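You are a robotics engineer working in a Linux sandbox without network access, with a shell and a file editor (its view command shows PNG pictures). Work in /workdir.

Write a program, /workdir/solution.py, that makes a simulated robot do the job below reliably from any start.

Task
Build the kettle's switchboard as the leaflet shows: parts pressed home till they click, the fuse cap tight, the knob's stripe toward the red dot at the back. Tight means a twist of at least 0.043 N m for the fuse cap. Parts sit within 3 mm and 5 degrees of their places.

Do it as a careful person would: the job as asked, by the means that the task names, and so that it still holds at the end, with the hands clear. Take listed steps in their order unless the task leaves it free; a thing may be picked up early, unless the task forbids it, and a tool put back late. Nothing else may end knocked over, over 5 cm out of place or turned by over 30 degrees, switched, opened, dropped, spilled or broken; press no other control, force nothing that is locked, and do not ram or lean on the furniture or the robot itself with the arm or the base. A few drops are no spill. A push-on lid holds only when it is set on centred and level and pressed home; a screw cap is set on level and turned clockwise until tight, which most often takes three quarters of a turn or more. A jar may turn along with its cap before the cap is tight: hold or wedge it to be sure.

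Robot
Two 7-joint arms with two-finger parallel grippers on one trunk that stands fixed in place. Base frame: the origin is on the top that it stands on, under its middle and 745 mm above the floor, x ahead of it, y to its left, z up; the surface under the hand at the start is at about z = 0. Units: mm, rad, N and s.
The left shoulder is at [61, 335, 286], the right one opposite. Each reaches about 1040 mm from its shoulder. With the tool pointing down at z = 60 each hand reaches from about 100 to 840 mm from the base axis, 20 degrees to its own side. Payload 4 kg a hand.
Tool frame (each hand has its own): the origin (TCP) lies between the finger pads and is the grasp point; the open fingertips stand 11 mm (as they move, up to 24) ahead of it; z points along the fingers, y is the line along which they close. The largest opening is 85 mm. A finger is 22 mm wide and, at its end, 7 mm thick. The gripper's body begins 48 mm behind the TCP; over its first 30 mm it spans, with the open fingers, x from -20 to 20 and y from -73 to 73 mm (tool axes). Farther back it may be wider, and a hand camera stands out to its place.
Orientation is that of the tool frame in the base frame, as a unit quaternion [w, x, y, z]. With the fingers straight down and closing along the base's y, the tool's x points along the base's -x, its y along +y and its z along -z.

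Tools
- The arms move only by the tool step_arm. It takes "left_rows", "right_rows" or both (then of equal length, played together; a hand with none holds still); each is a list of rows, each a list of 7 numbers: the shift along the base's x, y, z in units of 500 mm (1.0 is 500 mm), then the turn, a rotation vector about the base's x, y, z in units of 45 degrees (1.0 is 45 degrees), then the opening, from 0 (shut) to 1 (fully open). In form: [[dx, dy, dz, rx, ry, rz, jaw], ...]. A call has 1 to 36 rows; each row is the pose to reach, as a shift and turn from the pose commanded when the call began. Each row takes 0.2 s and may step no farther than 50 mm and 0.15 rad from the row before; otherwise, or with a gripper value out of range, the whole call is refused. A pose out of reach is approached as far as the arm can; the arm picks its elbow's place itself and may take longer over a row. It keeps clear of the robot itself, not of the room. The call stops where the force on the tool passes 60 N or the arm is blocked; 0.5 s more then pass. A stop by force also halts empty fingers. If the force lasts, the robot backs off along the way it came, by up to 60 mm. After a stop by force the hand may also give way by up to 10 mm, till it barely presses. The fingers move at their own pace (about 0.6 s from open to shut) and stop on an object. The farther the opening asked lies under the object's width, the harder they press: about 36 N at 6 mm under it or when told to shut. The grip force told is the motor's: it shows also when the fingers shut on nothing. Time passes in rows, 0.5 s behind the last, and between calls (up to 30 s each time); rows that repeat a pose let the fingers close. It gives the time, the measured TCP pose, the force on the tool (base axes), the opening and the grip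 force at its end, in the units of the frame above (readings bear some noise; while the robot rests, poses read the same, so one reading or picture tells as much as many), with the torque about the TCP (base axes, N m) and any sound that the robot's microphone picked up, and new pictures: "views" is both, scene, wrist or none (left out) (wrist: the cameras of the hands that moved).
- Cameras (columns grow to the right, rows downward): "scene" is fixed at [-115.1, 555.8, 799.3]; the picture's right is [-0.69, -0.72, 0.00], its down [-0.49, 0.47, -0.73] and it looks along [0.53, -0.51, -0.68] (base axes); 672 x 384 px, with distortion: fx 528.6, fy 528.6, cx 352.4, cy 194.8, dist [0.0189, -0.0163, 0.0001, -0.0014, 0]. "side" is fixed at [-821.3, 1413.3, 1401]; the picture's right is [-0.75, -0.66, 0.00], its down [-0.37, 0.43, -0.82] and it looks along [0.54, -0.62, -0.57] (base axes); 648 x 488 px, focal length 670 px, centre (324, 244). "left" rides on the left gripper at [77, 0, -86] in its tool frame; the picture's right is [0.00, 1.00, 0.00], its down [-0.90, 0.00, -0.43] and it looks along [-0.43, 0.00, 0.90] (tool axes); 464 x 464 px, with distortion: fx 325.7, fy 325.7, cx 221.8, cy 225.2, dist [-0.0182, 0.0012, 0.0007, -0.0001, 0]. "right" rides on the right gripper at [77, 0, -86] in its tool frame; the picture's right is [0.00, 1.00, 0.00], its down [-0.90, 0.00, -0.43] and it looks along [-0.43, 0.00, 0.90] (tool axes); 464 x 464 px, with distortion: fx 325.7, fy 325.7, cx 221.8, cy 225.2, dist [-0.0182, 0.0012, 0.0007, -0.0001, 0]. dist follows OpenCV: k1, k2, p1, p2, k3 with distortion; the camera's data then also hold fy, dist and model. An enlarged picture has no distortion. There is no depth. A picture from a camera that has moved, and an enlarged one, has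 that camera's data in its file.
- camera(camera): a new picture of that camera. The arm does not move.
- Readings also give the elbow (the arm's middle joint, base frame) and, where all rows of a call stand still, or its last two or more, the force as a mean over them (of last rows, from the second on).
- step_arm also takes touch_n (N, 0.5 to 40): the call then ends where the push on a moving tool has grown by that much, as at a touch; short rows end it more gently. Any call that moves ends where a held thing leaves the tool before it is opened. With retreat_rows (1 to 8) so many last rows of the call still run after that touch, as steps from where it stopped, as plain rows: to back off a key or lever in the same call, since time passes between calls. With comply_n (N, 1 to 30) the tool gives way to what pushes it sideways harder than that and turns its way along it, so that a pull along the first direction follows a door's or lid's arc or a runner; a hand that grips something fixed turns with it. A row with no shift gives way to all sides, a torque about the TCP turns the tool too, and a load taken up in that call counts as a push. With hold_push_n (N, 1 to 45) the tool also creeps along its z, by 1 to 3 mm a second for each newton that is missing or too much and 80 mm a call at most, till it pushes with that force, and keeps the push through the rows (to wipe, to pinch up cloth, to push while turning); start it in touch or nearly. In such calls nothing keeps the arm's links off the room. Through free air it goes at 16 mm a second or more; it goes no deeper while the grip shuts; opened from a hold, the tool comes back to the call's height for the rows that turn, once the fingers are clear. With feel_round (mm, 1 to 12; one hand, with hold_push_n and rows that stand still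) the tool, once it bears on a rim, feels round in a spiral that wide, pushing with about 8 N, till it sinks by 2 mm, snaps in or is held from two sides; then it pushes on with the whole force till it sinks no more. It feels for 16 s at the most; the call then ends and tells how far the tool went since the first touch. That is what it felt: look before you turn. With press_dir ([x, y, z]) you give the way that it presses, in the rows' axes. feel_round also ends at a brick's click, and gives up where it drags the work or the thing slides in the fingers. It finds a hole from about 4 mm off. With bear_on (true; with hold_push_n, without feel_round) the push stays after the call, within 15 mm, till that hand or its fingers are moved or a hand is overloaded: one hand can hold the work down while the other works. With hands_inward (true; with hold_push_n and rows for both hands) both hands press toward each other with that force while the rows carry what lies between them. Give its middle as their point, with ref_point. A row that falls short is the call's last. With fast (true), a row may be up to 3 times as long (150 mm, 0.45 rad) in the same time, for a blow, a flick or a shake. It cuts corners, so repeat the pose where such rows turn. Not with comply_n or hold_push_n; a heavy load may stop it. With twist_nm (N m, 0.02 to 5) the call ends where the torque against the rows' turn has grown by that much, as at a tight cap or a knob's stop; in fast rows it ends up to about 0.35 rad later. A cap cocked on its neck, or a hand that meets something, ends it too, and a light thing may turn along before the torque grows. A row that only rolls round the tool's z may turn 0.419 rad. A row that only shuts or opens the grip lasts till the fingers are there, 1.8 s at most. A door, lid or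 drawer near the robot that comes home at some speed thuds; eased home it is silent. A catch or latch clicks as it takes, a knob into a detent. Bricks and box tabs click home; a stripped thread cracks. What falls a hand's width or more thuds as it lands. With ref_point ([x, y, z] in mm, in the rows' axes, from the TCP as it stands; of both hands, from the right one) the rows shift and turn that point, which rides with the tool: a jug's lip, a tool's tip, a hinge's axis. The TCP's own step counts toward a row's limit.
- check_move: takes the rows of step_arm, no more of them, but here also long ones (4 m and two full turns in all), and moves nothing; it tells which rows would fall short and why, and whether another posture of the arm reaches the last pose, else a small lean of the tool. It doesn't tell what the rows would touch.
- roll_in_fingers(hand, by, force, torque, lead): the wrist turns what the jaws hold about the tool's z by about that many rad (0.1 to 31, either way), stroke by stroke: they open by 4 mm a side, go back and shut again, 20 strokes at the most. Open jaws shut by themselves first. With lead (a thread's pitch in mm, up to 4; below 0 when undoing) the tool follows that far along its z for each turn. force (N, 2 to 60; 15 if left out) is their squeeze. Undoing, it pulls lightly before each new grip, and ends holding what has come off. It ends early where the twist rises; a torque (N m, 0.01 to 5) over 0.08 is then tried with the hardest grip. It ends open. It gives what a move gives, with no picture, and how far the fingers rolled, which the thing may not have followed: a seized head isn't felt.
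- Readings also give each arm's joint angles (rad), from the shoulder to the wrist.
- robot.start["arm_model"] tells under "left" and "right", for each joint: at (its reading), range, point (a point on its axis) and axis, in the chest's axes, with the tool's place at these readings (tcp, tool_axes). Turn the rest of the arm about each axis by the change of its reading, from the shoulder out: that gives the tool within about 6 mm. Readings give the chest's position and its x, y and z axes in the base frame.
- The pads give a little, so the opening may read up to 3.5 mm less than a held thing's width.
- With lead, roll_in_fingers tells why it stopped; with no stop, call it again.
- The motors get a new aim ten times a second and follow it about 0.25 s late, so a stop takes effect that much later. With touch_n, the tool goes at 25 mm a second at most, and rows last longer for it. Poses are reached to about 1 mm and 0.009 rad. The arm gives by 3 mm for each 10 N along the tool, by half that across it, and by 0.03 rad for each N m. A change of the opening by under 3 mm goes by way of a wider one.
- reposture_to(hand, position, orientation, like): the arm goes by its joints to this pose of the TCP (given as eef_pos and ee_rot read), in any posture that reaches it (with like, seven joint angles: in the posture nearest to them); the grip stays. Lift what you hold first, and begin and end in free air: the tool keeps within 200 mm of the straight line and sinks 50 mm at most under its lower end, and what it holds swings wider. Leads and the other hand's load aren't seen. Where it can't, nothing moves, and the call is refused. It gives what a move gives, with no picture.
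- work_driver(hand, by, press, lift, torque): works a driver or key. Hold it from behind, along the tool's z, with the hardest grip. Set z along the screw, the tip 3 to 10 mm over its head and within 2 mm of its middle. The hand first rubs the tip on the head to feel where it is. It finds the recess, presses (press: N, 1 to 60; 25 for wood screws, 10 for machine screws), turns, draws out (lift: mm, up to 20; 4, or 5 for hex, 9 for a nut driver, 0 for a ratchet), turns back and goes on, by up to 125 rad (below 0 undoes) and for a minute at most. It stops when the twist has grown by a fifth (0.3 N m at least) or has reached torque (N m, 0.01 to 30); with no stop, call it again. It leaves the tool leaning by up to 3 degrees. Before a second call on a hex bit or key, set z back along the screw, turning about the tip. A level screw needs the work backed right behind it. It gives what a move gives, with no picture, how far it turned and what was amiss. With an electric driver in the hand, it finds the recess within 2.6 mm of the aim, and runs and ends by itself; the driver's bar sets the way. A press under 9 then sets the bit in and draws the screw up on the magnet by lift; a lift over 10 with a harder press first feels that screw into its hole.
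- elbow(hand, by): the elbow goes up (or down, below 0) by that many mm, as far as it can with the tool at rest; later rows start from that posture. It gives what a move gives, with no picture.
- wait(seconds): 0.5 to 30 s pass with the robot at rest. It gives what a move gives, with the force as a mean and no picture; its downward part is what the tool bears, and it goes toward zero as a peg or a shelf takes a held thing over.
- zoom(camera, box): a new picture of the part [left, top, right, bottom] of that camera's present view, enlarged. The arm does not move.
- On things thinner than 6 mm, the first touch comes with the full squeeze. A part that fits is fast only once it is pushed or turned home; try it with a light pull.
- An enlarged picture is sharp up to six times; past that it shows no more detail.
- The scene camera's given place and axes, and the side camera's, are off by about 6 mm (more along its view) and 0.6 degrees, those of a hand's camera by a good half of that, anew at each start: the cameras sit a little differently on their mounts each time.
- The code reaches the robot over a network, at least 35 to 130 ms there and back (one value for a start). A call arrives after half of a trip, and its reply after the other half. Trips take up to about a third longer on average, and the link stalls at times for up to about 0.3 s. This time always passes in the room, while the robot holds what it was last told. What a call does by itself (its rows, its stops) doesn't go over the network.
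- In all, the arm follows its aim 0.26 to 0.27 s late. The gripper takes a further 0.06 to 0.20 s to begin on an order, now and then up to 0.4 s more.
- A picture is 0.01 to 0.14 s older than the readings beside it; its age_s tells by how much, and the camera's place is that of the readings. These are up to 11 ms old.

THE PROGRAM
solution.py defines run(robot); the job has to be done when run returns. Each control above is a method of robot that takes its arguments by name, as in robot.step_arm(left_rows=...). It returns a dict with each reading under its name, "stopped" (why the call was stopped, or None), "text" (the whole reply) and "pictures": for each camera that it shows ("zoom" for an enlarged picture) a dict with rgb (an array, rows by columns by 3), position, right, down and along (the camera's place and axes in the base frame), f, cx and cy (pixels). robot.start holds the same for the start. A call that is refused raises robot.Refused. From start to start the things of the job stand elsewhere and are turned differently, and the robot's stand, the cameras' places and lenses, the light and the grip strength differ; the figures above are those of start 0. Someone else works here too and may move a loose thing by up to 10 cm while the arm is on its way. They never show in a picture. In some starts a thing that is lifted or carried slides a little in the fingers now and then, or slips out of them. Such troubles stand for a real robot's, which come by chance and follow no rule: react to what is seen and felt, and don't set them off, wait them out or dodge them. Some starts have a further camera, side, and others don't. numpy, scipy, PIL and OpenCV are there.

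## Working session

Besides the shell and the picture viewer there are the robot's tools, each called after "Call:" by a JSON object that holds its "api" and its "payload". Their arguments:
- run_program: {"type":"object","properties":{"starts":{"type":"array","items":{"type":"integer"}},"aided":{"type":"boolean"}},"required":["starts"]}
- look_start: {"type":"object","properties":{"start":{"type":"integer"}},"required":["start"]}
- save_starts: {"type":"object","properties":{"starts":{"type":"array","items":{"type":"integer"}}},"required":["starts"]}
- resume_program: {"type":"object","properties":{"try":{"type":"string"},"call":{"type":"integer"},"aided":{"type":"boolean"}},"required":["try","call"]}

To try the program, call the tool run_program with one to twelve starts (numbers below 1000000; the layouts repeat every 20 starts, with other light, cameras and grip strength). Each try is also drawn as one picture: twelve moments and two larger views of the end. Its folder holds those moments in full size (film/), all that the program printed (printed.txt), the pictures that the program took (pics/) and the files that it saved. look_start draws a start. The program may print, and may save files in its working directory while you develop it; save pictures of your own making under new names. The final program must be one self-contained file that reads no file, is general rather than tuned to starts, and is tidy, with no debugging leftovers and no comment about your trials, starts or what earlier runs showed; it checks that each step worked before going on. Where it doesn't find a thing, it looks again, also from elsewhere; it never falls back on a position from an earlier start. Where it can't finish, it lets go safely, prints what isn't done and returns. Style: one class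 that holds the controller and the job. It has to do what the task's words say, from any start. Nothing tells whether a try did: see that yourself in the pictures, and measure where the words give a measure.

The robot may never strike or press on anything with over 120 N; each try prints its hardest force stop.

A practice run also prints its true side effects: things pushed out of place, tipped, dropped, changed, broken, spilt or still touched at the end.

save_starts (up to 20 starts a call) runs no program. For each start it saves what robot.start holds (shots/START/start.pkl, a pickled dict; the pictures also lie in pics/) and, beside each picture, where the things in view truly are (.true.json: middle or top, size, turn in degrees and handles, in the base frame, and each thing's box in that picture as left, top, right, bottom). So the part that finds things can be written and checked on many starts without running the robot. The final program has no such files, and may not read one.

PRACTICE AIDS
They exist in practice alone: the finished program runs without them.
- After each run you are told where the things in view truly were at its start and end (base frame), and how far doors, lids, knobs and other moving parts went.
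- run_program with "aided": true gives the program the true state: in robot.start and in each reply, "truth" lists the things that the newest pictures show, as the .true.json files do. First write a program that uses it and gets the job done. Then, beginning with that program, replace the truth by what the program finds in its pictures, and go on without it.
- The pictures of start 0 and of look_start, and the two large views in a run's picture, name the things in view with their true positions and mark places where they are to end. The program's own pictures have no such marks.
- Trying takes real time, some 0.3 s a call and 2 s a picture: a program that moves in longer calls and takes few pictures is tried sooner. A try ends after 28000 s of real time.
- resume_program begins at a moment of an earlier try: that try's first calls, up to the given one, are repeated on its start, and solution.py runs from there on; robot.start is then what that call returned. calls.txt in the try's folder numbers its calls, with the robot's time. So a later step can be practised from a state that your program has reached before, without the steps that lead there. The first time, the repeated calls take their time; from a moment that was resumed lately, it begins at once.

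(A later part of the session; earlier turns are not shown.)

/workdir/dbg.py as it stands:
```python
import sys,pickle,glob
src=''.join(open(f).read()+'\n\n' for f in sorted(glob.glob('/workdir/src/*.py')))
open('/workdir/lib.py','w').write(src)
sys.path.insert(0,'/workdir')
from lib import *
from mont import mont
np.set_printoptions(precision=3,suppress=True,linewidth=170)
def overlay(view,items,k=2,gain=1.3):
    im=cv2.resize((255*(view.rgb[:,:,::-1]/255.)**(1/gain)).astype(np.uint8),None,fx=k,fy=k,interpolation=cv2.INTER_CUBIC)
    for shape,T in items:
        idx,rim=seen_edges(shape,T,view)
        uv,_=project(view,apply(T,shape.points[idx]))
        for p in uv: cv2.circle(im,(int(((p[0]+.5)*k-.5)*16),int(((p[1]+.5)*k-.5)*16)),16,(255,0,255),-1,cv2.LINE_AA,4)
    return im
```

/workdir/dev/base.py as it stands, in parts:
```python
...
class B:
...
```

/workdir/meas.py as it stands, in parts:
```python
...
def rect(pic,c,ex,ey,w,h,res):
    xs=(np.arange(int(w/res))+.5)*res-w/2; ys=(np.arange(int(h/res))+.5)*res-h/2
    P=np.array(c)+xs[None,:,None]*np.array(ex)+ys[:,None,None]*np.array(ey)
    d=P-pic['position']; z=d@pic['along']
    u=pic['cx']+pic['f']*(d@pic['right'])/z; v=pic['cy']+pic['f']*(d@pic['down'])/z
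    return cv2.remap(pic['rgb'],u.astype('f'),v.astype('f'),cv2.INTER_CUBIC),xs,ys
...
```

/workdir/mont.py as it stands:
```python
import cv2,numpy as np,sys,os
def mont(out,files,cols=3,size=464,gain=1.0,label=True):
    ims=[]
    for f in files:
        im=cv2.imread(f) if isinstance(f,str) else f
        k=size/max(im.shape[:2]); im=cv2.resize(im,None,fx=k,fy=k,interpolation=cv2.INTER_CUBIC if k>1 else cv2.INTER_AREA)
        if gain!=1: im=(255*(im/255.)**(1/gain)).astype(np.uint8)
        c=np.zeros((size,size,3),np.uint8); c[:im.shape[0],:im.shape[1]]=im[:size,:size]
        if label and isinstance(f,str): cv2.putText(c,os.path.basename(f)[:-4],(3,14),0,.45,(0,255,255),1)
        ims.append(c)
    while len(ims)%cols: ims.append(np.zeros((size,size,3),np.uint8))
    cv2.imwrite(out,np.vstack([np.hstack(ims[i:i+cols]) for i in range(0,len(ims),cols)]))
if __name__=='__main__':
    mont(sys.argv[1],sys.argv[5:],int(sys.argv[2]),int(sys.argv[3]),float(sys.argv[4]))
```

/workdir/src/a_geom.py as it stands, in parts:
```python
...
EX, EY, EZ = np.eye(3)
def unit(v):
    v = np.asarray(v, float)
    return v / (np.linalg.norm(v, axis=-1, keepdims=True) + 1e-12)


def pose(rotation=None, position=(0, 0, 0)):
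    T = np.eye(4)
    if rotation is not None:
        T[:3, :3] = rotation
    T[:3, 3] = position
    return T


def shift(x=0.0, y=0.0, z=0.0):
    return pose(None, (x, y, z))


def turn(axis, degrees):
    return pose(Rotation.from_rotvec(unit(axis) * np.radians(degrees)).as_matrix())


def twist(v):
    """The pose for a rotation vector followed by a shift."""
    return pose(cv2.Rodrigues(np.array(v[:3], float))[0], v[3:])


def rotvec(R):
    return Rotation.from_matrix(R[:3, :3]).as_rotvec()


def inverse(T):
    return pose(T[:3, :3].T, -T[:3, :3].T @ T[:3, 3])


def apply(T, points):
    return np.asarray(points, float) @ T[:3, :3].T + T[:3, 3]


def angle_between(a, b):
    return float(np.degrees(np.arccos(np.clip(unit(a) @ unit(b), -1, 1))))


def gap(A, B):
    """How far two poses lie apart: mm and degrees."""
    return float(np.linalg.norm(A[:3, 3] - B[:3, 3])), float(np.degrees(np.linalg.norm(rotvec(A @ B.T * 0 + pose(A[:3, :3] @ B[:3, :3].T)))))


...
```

View /tmp/a.png

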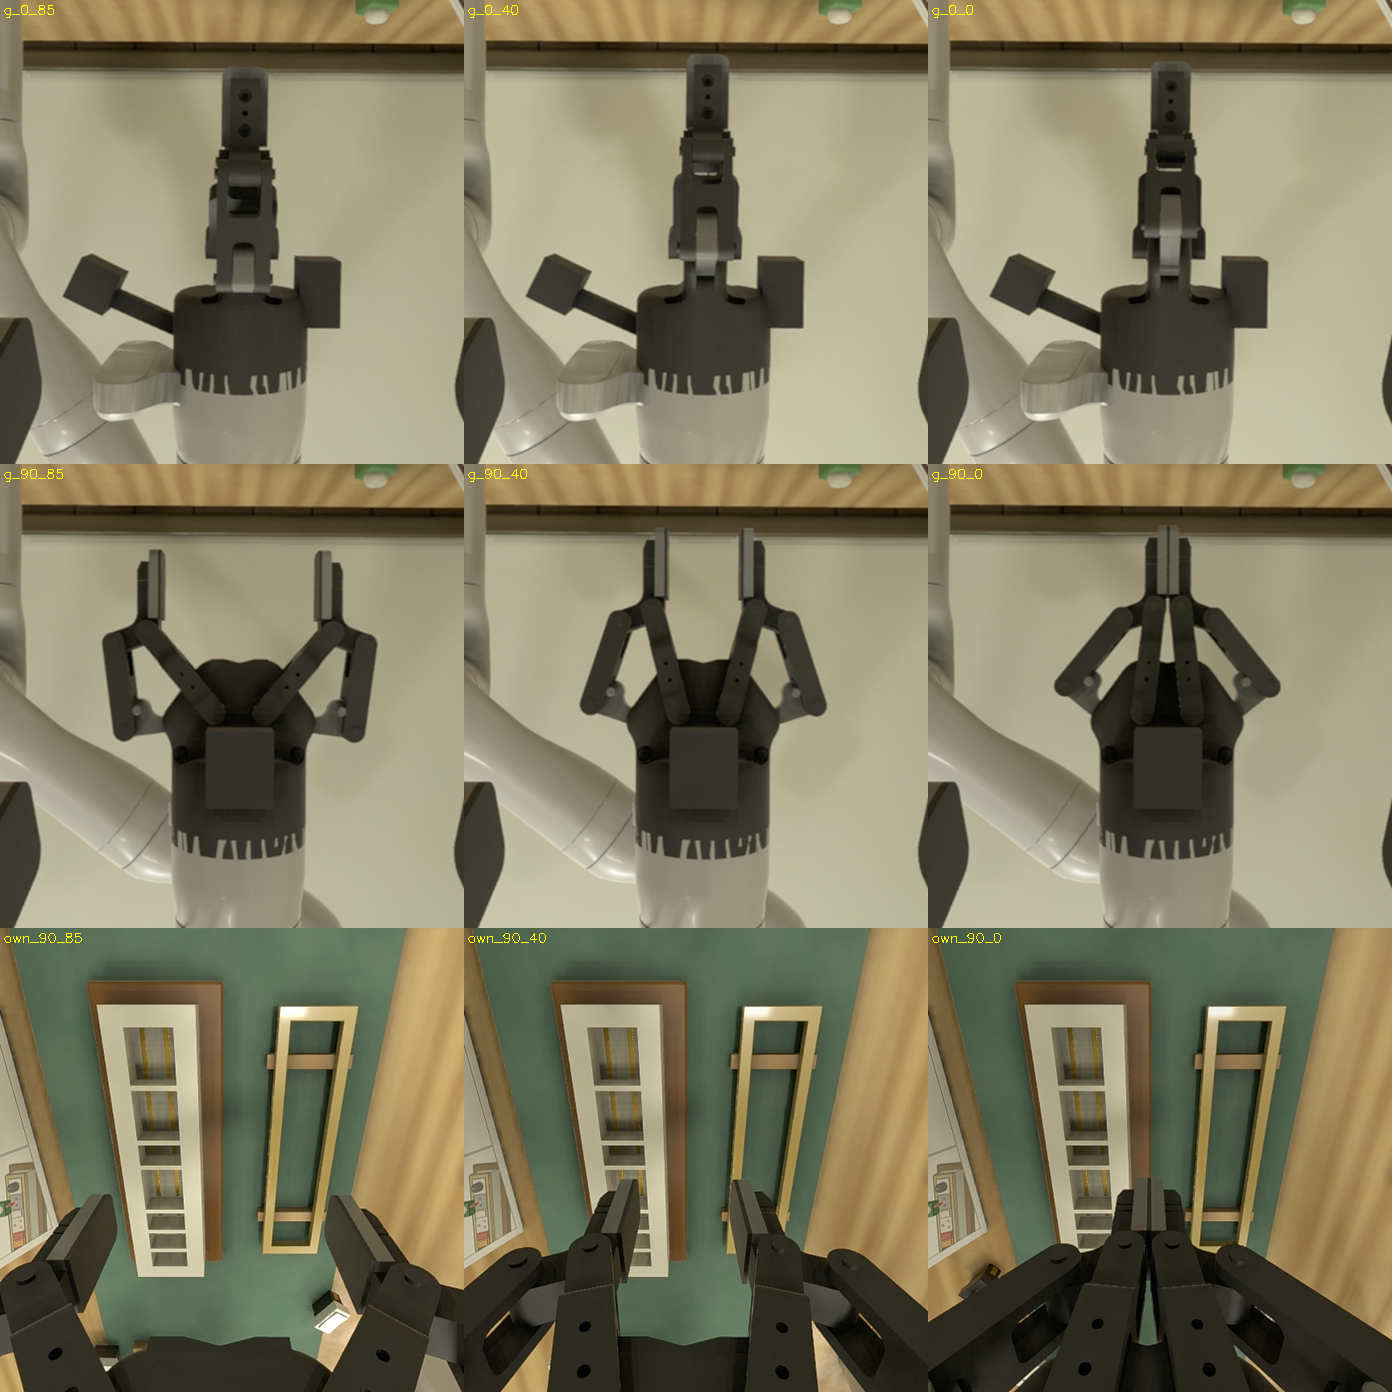

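```bash
cd /workdir; python3 - <<'E'
import re
s=open('src/a_geom.py').read()
s=s.replace("float(np.degrees(np.linalg.norm(rotvec(A @ B.T * 0 + pose(A[:3, :3] @ B[:3, :3].T)))))","float(np.degrees(np.linalg.norm(rotvec(A @ inverse(B)))))")
open('src/a_geom.py','w').write(s)
E
cat > src/d_arm.py <<'E'
# ---------------------------------------------------------------- arm kinematics

HANDS = ("left", "right")
DOWN = pose(np.diag([-1.0, 1.0, -1.0]))
CAMERA_PLACE = np.array([77.0, 0.0, -86.0])
CAMERA_IN_TOOL = pose(np.array([[0, 1, 0], [-0.9027, 0, -0.4303], [-0.4303, 0, 0.9027]]).T, CAMERA_PLACE)
ELBOW_UP = np.array([0.0, 0.5, 0.0, 1.7, 0.0, 0.9, 0.0])


def make_arm(model, chest):
    return SimpleNamespace(at=np.array(model["at"]), limits=np.array(model["range"]).T,
                           points=apply(chest, model["point"]), axes=unit(np.array(model["axis"]) @ chest[:3, :3].T),
                           tool=chest @ pose(np.array(model["tool_axes"]).T, model["tcp"]))


def forward(arm, Q):
    """Joint places, joint axes and tool poses for rows of joint angles."""
    R, t = np.tile(np.eye(3), (len(Q), 1, 1)), np.zeros((len(Q), 3))
    places, axes = [], []
    for point, axis, angle in zip(arm.points, arm.axes, (Q - arm.at).T):
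        places.append(R @ point + t)
        axes.append(R @ axis)
        K = np.cross(np.eye(3), axis)
        R = R @ (np.eye(3) + np.sin(angle)[:, None, None] * K + (1 - np.cos(angle))[:, None, None] * (K @ K))
        t = places[-1] - R @ point
    tools = np.tile(np.eye(4), (len(Q), 1, 1))
    tools[:, :3, :3], tools[:, :3, 3] = R @ arm.tool[:3, :3], R @ arm.tool[:3, 3] + t
    return np.stack(places, 1), np.stack(axes, 1), tools


def discomfort(arm, Q):
    """A cost, with its slope, for joints near their ends and for an elbow that leans aside."""
    room = np.array([0.5, 0.4, 0.5, 0.12, 0.5, 0.35, 0.5])
    over = (np.maximum(0, Q - arm.limits[1] + room) - np.maximum(0, arm.limits[0] + room - Q)) / room
    lean = np.array([0.02, 0, 0.3, 0, 0.03, 0, 0.02])
    return (over ** 2 + lean * Q ** 2).sum(1), 2 * (over / room + lean * Q)


def solve_joints(arm, targets, Q, rounds=30):
    """Joint angles for the tool poses, starting from Q, and which of the poses were reached."""
    Q = np.array(Q, float)
    for left in range(rounds, -1, -1):
        places, axes, tools = forward(arm, Q)
        error = np.c_[(targets[:, :3, 3] - tools[:, :3, 3]) / 300,
                      Rotation.from_matrix(targets[:, :3, :3] @ tools[:, :3, :3].transpose(0, 2, 1)).as_rotvec()]
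        if not left:
            return Q, np.linalg.norm(error, axis=1) < 0.006
        J = np.concatenate([np.cross(axes, tools[:, None, :3, 3] - places) / 300, axes], 2)
        back = J @ np.linalg.inv(J.transpose(0, 2, 1) @ J + 1e-3 * np.eye(6))
        ease = -np.clip(0.15 * discomfort(arm, Q)[1], -0.25, 0.25) * (left > 4)
        step = ease + np.einsum("nij,nj->ni", back, error - np.einsum("nij,ni->nj", J, ease))
        step /= np.maximum(1, np.abs(step).max(1, keepdims=True) / 0.5)
        Q = np.clip(Q + step, arm.limits[0] + 0.02, arm.limits[1] - 0.02)


def seed_postures(arm, target):
    """Elbow-up postures that face the target's wrist, with several twists of elbow and wrist."""
    reach = target[:3, 3] - 300 * target[:3, 2] - arm.points[1]
    facing = np.arctan2(reach[1], reach[0]) * np.sign(arm.axes[0, 2])
    seeds = [ELBOW_UP + (facing + swing, 0, swing * 1.3, 0, wrist, bend, roll)
             for swing, wrist, bend in ((0, 0, 0), (0, 0, -1.7), (0.7, 1.3, 0), (-0.7, -1.3, 0), (0, 1.3, -1.7), (0, -1.3, -1.7))
             for roll in (-1.6, 1.6)]
    return np.clip(seeds, *arm.limits)


def best_postures(arm, targets):
    """For each tool pose the postures that reach it with their discomfort, the easiest first."""
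    seeds = np.array([seed_postures(arm, T) for T in targets])
    Q, reached = solve_joints(arm, np.repeat(np.array(targets), seeds.shape[1], 0), seeds.reshape(-1, 7))
    cost = np.where(reached, discomfort(arm, Q)[0], np.inf).reshape(seeds.shape[:2])
    return [[(c[i], q[i]) for i in np.argsort(c) if np.isfinite(c[i])] for c, q in zip(cost, Q.reshape(seeds.shape))]


def glide(A, B, roll_turns=0, stride=45.0):
    """Tool poses from A to B, a row apart: the tool leans over directly and rolls about itself on the way."""
    lean = np.cross(A[:3, 2], B[:3, 2])
    lean = unit(lean) * np.radians(angle_between(A[:3, 2], B[:3, 2]))
    rest = (twist([*lean, 0, 0, 0]) @ A)[:3, :3].T @ B[:3, :3]
    roll = np.arctan2(rest[1, 0], rest[0, 0]) + 2 * np.pi * roll_turns
    way = B[:3, 3] - A[:3, 3]
    count = int(max(np.linalg.norm(way) / stride, np.hypot(np.linalg.norm(lean), roll) / 0.14)) + 1
    return [pose((twist([*lean * t, 0, 0, 0]) @ A @ turn(EZ, np.degrees(roll) * t))[:3, :3], A[:3, 3] + way * t)
            for t in np.arange(1, count + 1) / count]
E
cat > /tmp/k.py <<'E'
import sys; sys.path.insert(0,'/workdir')
from dbg import *
import time
st=pickle.load(open('shots/0/start.pkl','rb'))
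chest=pose(np.array(st['chest axes']).T,st['chest position'])
arms={h:make_arm(st['arm_model'][h],chest) for h in HANDS}
for q,p in (([1.513, 0.75, 1.232, 1.73, -0.754, 1.223, -1.653],[379.7, -9.8, 169.4]),([1.492, -0.654, 1.124, 2.149, 0.597, 1.353, 2.529],[300.2, -400.2, 250.3]),([0.129, 0.559, -0.04, 2.519, 0.311, 0.068, 2.669],[299.3, -290.3, 19.9])):
    print(forward(arms['right'],np.array([q]))[2][0,:3,3]-p)
for s in (3,7):
    st2=pickle.load(open(f'shots/{s}/start.pkl','rb')); a=make_arm(st2['arm_model']['right'],chest)
    print(forward(a,np.zeros((1,7)))[0][0].round(0).tolist())
t=time.time()
Ts=[shift(380,-10,100)@turn(EZ,y)@DOWN for y in range(-180,180,30)]+[shift(140,-300,40)@turn(EY,t)@turn(EZ,y)@DOWN for t in (20,30,40) for y in (0,180)]
for T,r in zip(Ts,best_postures(arms['right'],Ts)): print(len(r),r[0] if r else None)
print(time.time()-t)
for z in (200,250,300,350):
    Ts=[shift(x,y,z)@turn(EY,t)@DOWN for x in (200,300,400,500,600) for y in (-550,-330,-100,100) for t in (0,25)]
    print(z,[round(float(r[0][0]),1) if r else None for r in best_postures(arms['right'],Ts)])
E
python3 /tmp/k.py; python3 - <<'E'
import sys; sys.path.insert(0,'/workdir')
from dbg import *
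from meas import rect
ims=[]
for s in (0,2,4,7,9,13,15,17):
    st=pickle.load(open(f'shots/{s}/start.pkl','rb'))
    im,_,_=rect(st['pictures']['side'],[300,0,0],[0,-1,0],[-1,0,0],2000,1400,4)
    for y in range(-1000,1001,200): cv2.line(im,(250-y//4,0),(250-y//4,350),(255,0,0) if y==0 else (0,255,255),1)
    for x in range(-400,1001,200): cv2.line(im,(0,175-(x-300)//4),(500,175-(x-300)//4),(255,0,0) if x==0 else (0,255,255),1)
    ims.append(im[:,:,::-1])
cv2.imwrite('/tmp/a.png',np.vstack([np.hstack(ims[i:i+2]) for i in range(0,8,2)]))
E
```

```text
[-0.167  0.045 -0.323]
[-0.663 -0.062 -0.316]
[-0.129  0.37  -0.43 ]
[[60.0, -330.0, 158.0], [60.0, -335.0, 286.0], [60.0, -342.0, 496.0], [60.0, -335.0, 707.0], [60.0, -329.0, 915.0], [60.0, -329.0, 1021.0], [60.0, -329.0, 1188.0]]
[[60.0, -330.0, 158.0], [60.0, -335.0, 286.0], [60.0, -342.0, 496.0], [60.0, -335.0, 707.0], [60.0, -329.0, 915.0], [60.0, -329.0, 1021.0], [60.0, -329.0, 1188.0]]
12 (np.float64(0.02470154636000721), array([ 0.801,  0.589,  0.028,  1.784, -0.023,  0.769, -0.762]))
12 (np.float64(0.013986581788807925), array([ 0.741,  0.592, -0.061,  1.782,  0.049,  0.769, -0.303]))
12 (np.float64(0.014061440688034959), array([ 0.716,  0.594, -0.098,  1.781,  0.079,  0.771,  0.193]))
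12 (np.float64(0.023378501362507582), array([ 0.752,  0.591, -0.044,  1.782,  0.035,  0.769,  0.756]))
11 (np.float64(0.04518700091542577), array([ 0.762,  0.59 , -0.03 ,  1.783,  0.024,  0.769,  1.29 ]))
10 (np.float64(0.0756723651246127), array([ 0.722,  0.593, -0.089,  1.781,  0.071,  0.77 ,  1.771]))
12 (np.float64(0.11770118546566641), array([ 0.68 ,  0.598, -0.151,  1.779,  0.121,  0.773,  2.249]))
12 (np.float64(0.19543337545643139), array([ 0.511,  0.634, -0.408,  1.772,  0.333,  0.804,  2.584]))
12 (np.float64(0.21197831785321297), array([ 1.05 ,  0.608,  0.397,  1.795, -0.313,  0.801, -2.591]))
12 (np.float64(0.12196572559488433), array([ 0.858,  0.588,  0.112,  1.787, -0.089,  0.771, -2.272]))
10 (np.float64(0.07842107554583932), array([ 0.817,  0.588,  0.051,  1.785, -0.041,  0.769, -1.792]))
11 (np.float64(0.0464804614258463), array([ 0.777,  0.59 , -0.008,  1.783,  0.006,  0.769, -1.311]))
0 None
0 None
0 None
0 None
12 (np.float64(0.2134318759823874), array([-0.262,  0.841, -0.496,  2.398,  0.345,  0.713,  2.576]))
10 (np.float64(0.007771915502618117), array([ 0.19 ,  0.758,  0.118,  2.415, -0.205,  0.684,  0.133]))
0.10118365287780762
200 [0.1, 0.1, 0.4, 0.7, 0.1, 0.1, 0.1, 0.1, 0.1, 0.2, 0.7, 0.5, 0.1, 0.2, 0.1, 0.1, 0.1, 0.2, 0.6, 0.5, 0.1, 0.2, 0.1, 0.1, 0.2, 0.2, 0.5, 0.5, 0.1, 0.2, 0.1, None, 0.2, None, 0.4, 1.0, 0.2, None, 0.1, None]
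250 [0.1, 0.1, 0.2, 1.0, 0.1, 0.1, 0.1, 0.1, 0.1, 0.2, 0.6, 0.6, 0.1, 0.2, 0.1, 0.1, 0.1, 0.2, 0.7, 0.5, 0.1, 0.2, 0.1, 0.2, 0.2, 0.3, 0.5, 0.7, 0.2, 0.3, 0.1, None, 0.2, None, 0.4, None, 0.2, None, None, None]
300 [0.1, 0.1, 0.2, None, 0.1, 0.1, 0.1, 0.1, 0.1, 0.1, 0.5, 0.7, 0.1, 0.1, 0.1, 0.1, 0.1, 0.2, 1.1, 0.6, 0.1, 0.2, 0.1, 0.7, 0.2, 0.8, 0.6, 1.1, 0.2, 0.8, 0.1, None, 0.2, None, 0.5, None, 0.2, None, None, None]
350 [0.1, 0.1, 0.2, 0.7, 0.1, 0.1, 0.1, 0.1, 0.1, 0.2, 0.4, 0.9, 0.1, 0.2, 0.1, 0.3, 0.1, 0.4, None, 1.0, 0.1, 0.5, 0.1, None, 0.2, None, 0.7, None, 0.2, None, 0.4, None, 0.2, None, 0.5, None, 0.3, None, None, None]
```

View /tmp/a.png

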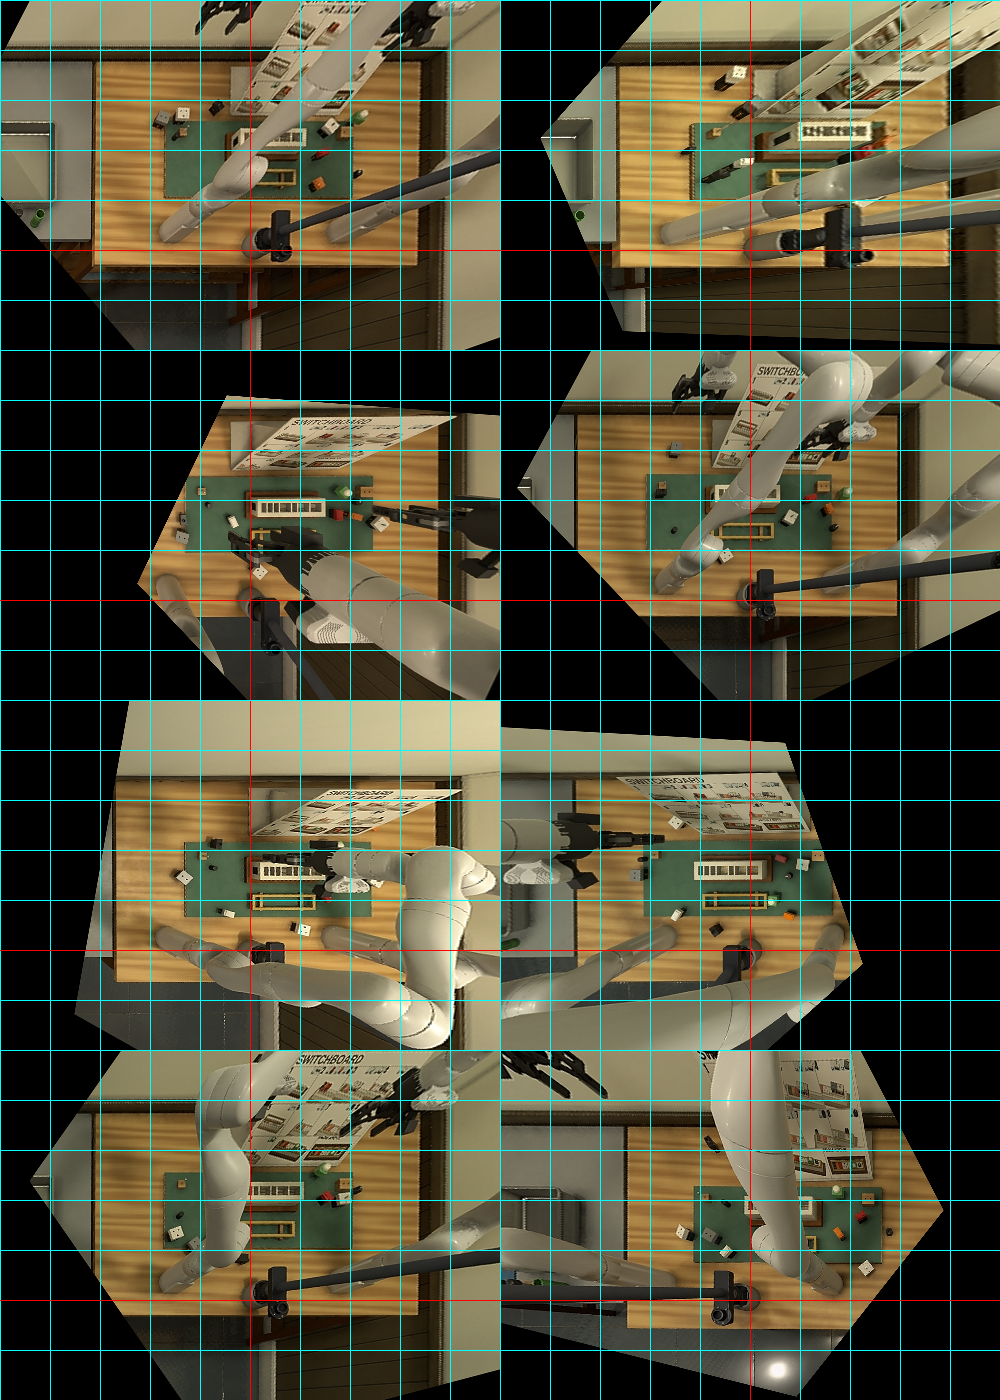

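```bash
cd /workdir; cat > dev/m0.py <<'E'
import time, pickle
class M:
    def __init__(self, robot):
        self.robot = robot
        self.reply = robot.start
        chest = pose(np.array(robot.start["chest axes"]).T, robot.start["chest position"])
        self.arms = {h: make_arm(robot.start["arm_model"][h], chest) for h in HANDS}
        self.aim = {h: self.measured(h) for h in HANDS}
        self.opening = {h: min(85.0, robot.start[h + "_width"]) for h in HANDS}
        self.log=[]
    def measured(self, hand):
        w, x, y, z = self.reply[hand + "_ee_rot"]
        return pose(Rotation.from_quat([x, y, z, w]).as_matrix(), self.reply[hand + "_eef_pos"])
    def rows(self, hand, path):
        A = self.aim[hand]
        return [[*map(float, (T[:3, 3] - A[:3, 3]) / 500), *map(float, rotvec(T @ inverse(A)) / (np.pi / 4)), self.opening[hand] / 85] for T in path]
    def step(self, paths, **options):
        count = max(map(len, paths.values()))
        paths = {h: p + p[-1:] * (count - len(p)) for h, p in paths.items()}
        for k in range(0,count,20):
            t=time.time()
            self.reply = self.robot.step_arm(**{h + "_rows": self.rows(h, p[k:k+20]) for h, p in paths.items()}, **options)
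            ok = not self.reply["stopped"] and "out of reach" not in self.reply["text"]
            for h, p in paths.items():
                self.aim[h] = p[k:k+20][-1] if ok else self.measured(h)
                print(h,round(time.time()-t,1),self.brief(h))
            if not ok: break
        return ok
    def brief(self,h):
        r=self.reply
        return f"t={r['time_s']} p={r[h+'_eef_pos']} F={r[h+'_force']} M={r[h+'_torque']} w={r[h+'_width']} g={r[h+'_grasp_force']} q={np.round(r[h+'_joint angles'],1).tolist()} "+' | '.join(l for l in r['text'].split('\n') if not l.startswith(('left_','right_','chest','time_s')) and 'joints allow' not in l)
    def go(self,h,T,opening=None,hold=0,stride=45,turns=0,**o):
        if opening is not None: self.opening[h]=opening
        return self.step({h:glide(self.aim[h],T,turns,stride)+[T]*hold},**o)
    def swing(self,h,T):
        c,q=best_postures(self.arms[h],[T])[0][0]
        x,y,z,w=Rotation.from_matrix(T[:3,:3]).as_quat(); t=time.time()
        self.reply=self.robot.reposture_to(hand=h,position=T[:3,3].tolist(),orientation=[w,x,y,z],like=q.tolist())
        self.aim[h]=T; print('swing',q.round(1),round(time.time()-t,1),self.brief(h))
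    def zoom(self,h,box=(0,0,464,464),name=None):
        t=time.time()
        r=self.robot.zoom(camera=h,box=[int(b) for b in box]); p=r['pictures']['zoom']
        self.log.append(dict(name=name,hand=h,pic=p,truth=r.get('truth'),tool=self.measured(h),aim=self.aim[h],width=self.reply[h+'_width'],dt=time.time()-t))
        if name: cv2.imwrite(name+'.png',p['rgb'][:,:,::-1])
        return p
    def shot(self,h,P,size,name=None):
        l=apply(inverse(self.measured(h)@CAMERA_IN_TOOL),P); u=np.array([222,225])+325.7*l[:2]/l[2]; w=np.clip(size/2*325.7/l[2],39,231); u=np.clip(u,w,464-w)
        return self.zoom(h,[*(u-w),*(u+w)],name)
    def dump(self): pickle.dump(self.log,open('log.pkl','wb'))
def camera_at(x,y,z,lean,yaw=0):
    R=turn(EZ,yaw)@turn(EY,lean)@DOWN
    return shift(x,y,z)@R@shift(*-CAMERA_PLACE)
E
cat > dev/e4.py <<'E'
def run(robot):
    m=M(robot); t=time.time()
    m.step({h:glide(m.aim[h],shift(0,0,max(0,330-m.aim[h][2,3]))@m.aim[h]) for h in HANDS})
    for k,(x,lean,yl,yr) in enumerate([(330,-8,130,-160),(330,-8,350,-430),(235,18,350,-430),(215,18,130,-160)]):
        m.step({h:glide(m.aim[h],camera_at(x,y,420,lean)) for h,y in zip(HANDS,(yl,yr))})
        for h in HANDS: m.zoom(h,name=f's{k}{h}')
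    print([e['dt'] for e in m.log],time.time()-t)
    m.dump()
E
cat > build_dev.sh <<'E'
cd /workdir; cat src/[a-x]*.py dev/m0.py dev/$1.py > solution.py
E
sh build_dev.sh e4
```

```text
(no output)
```

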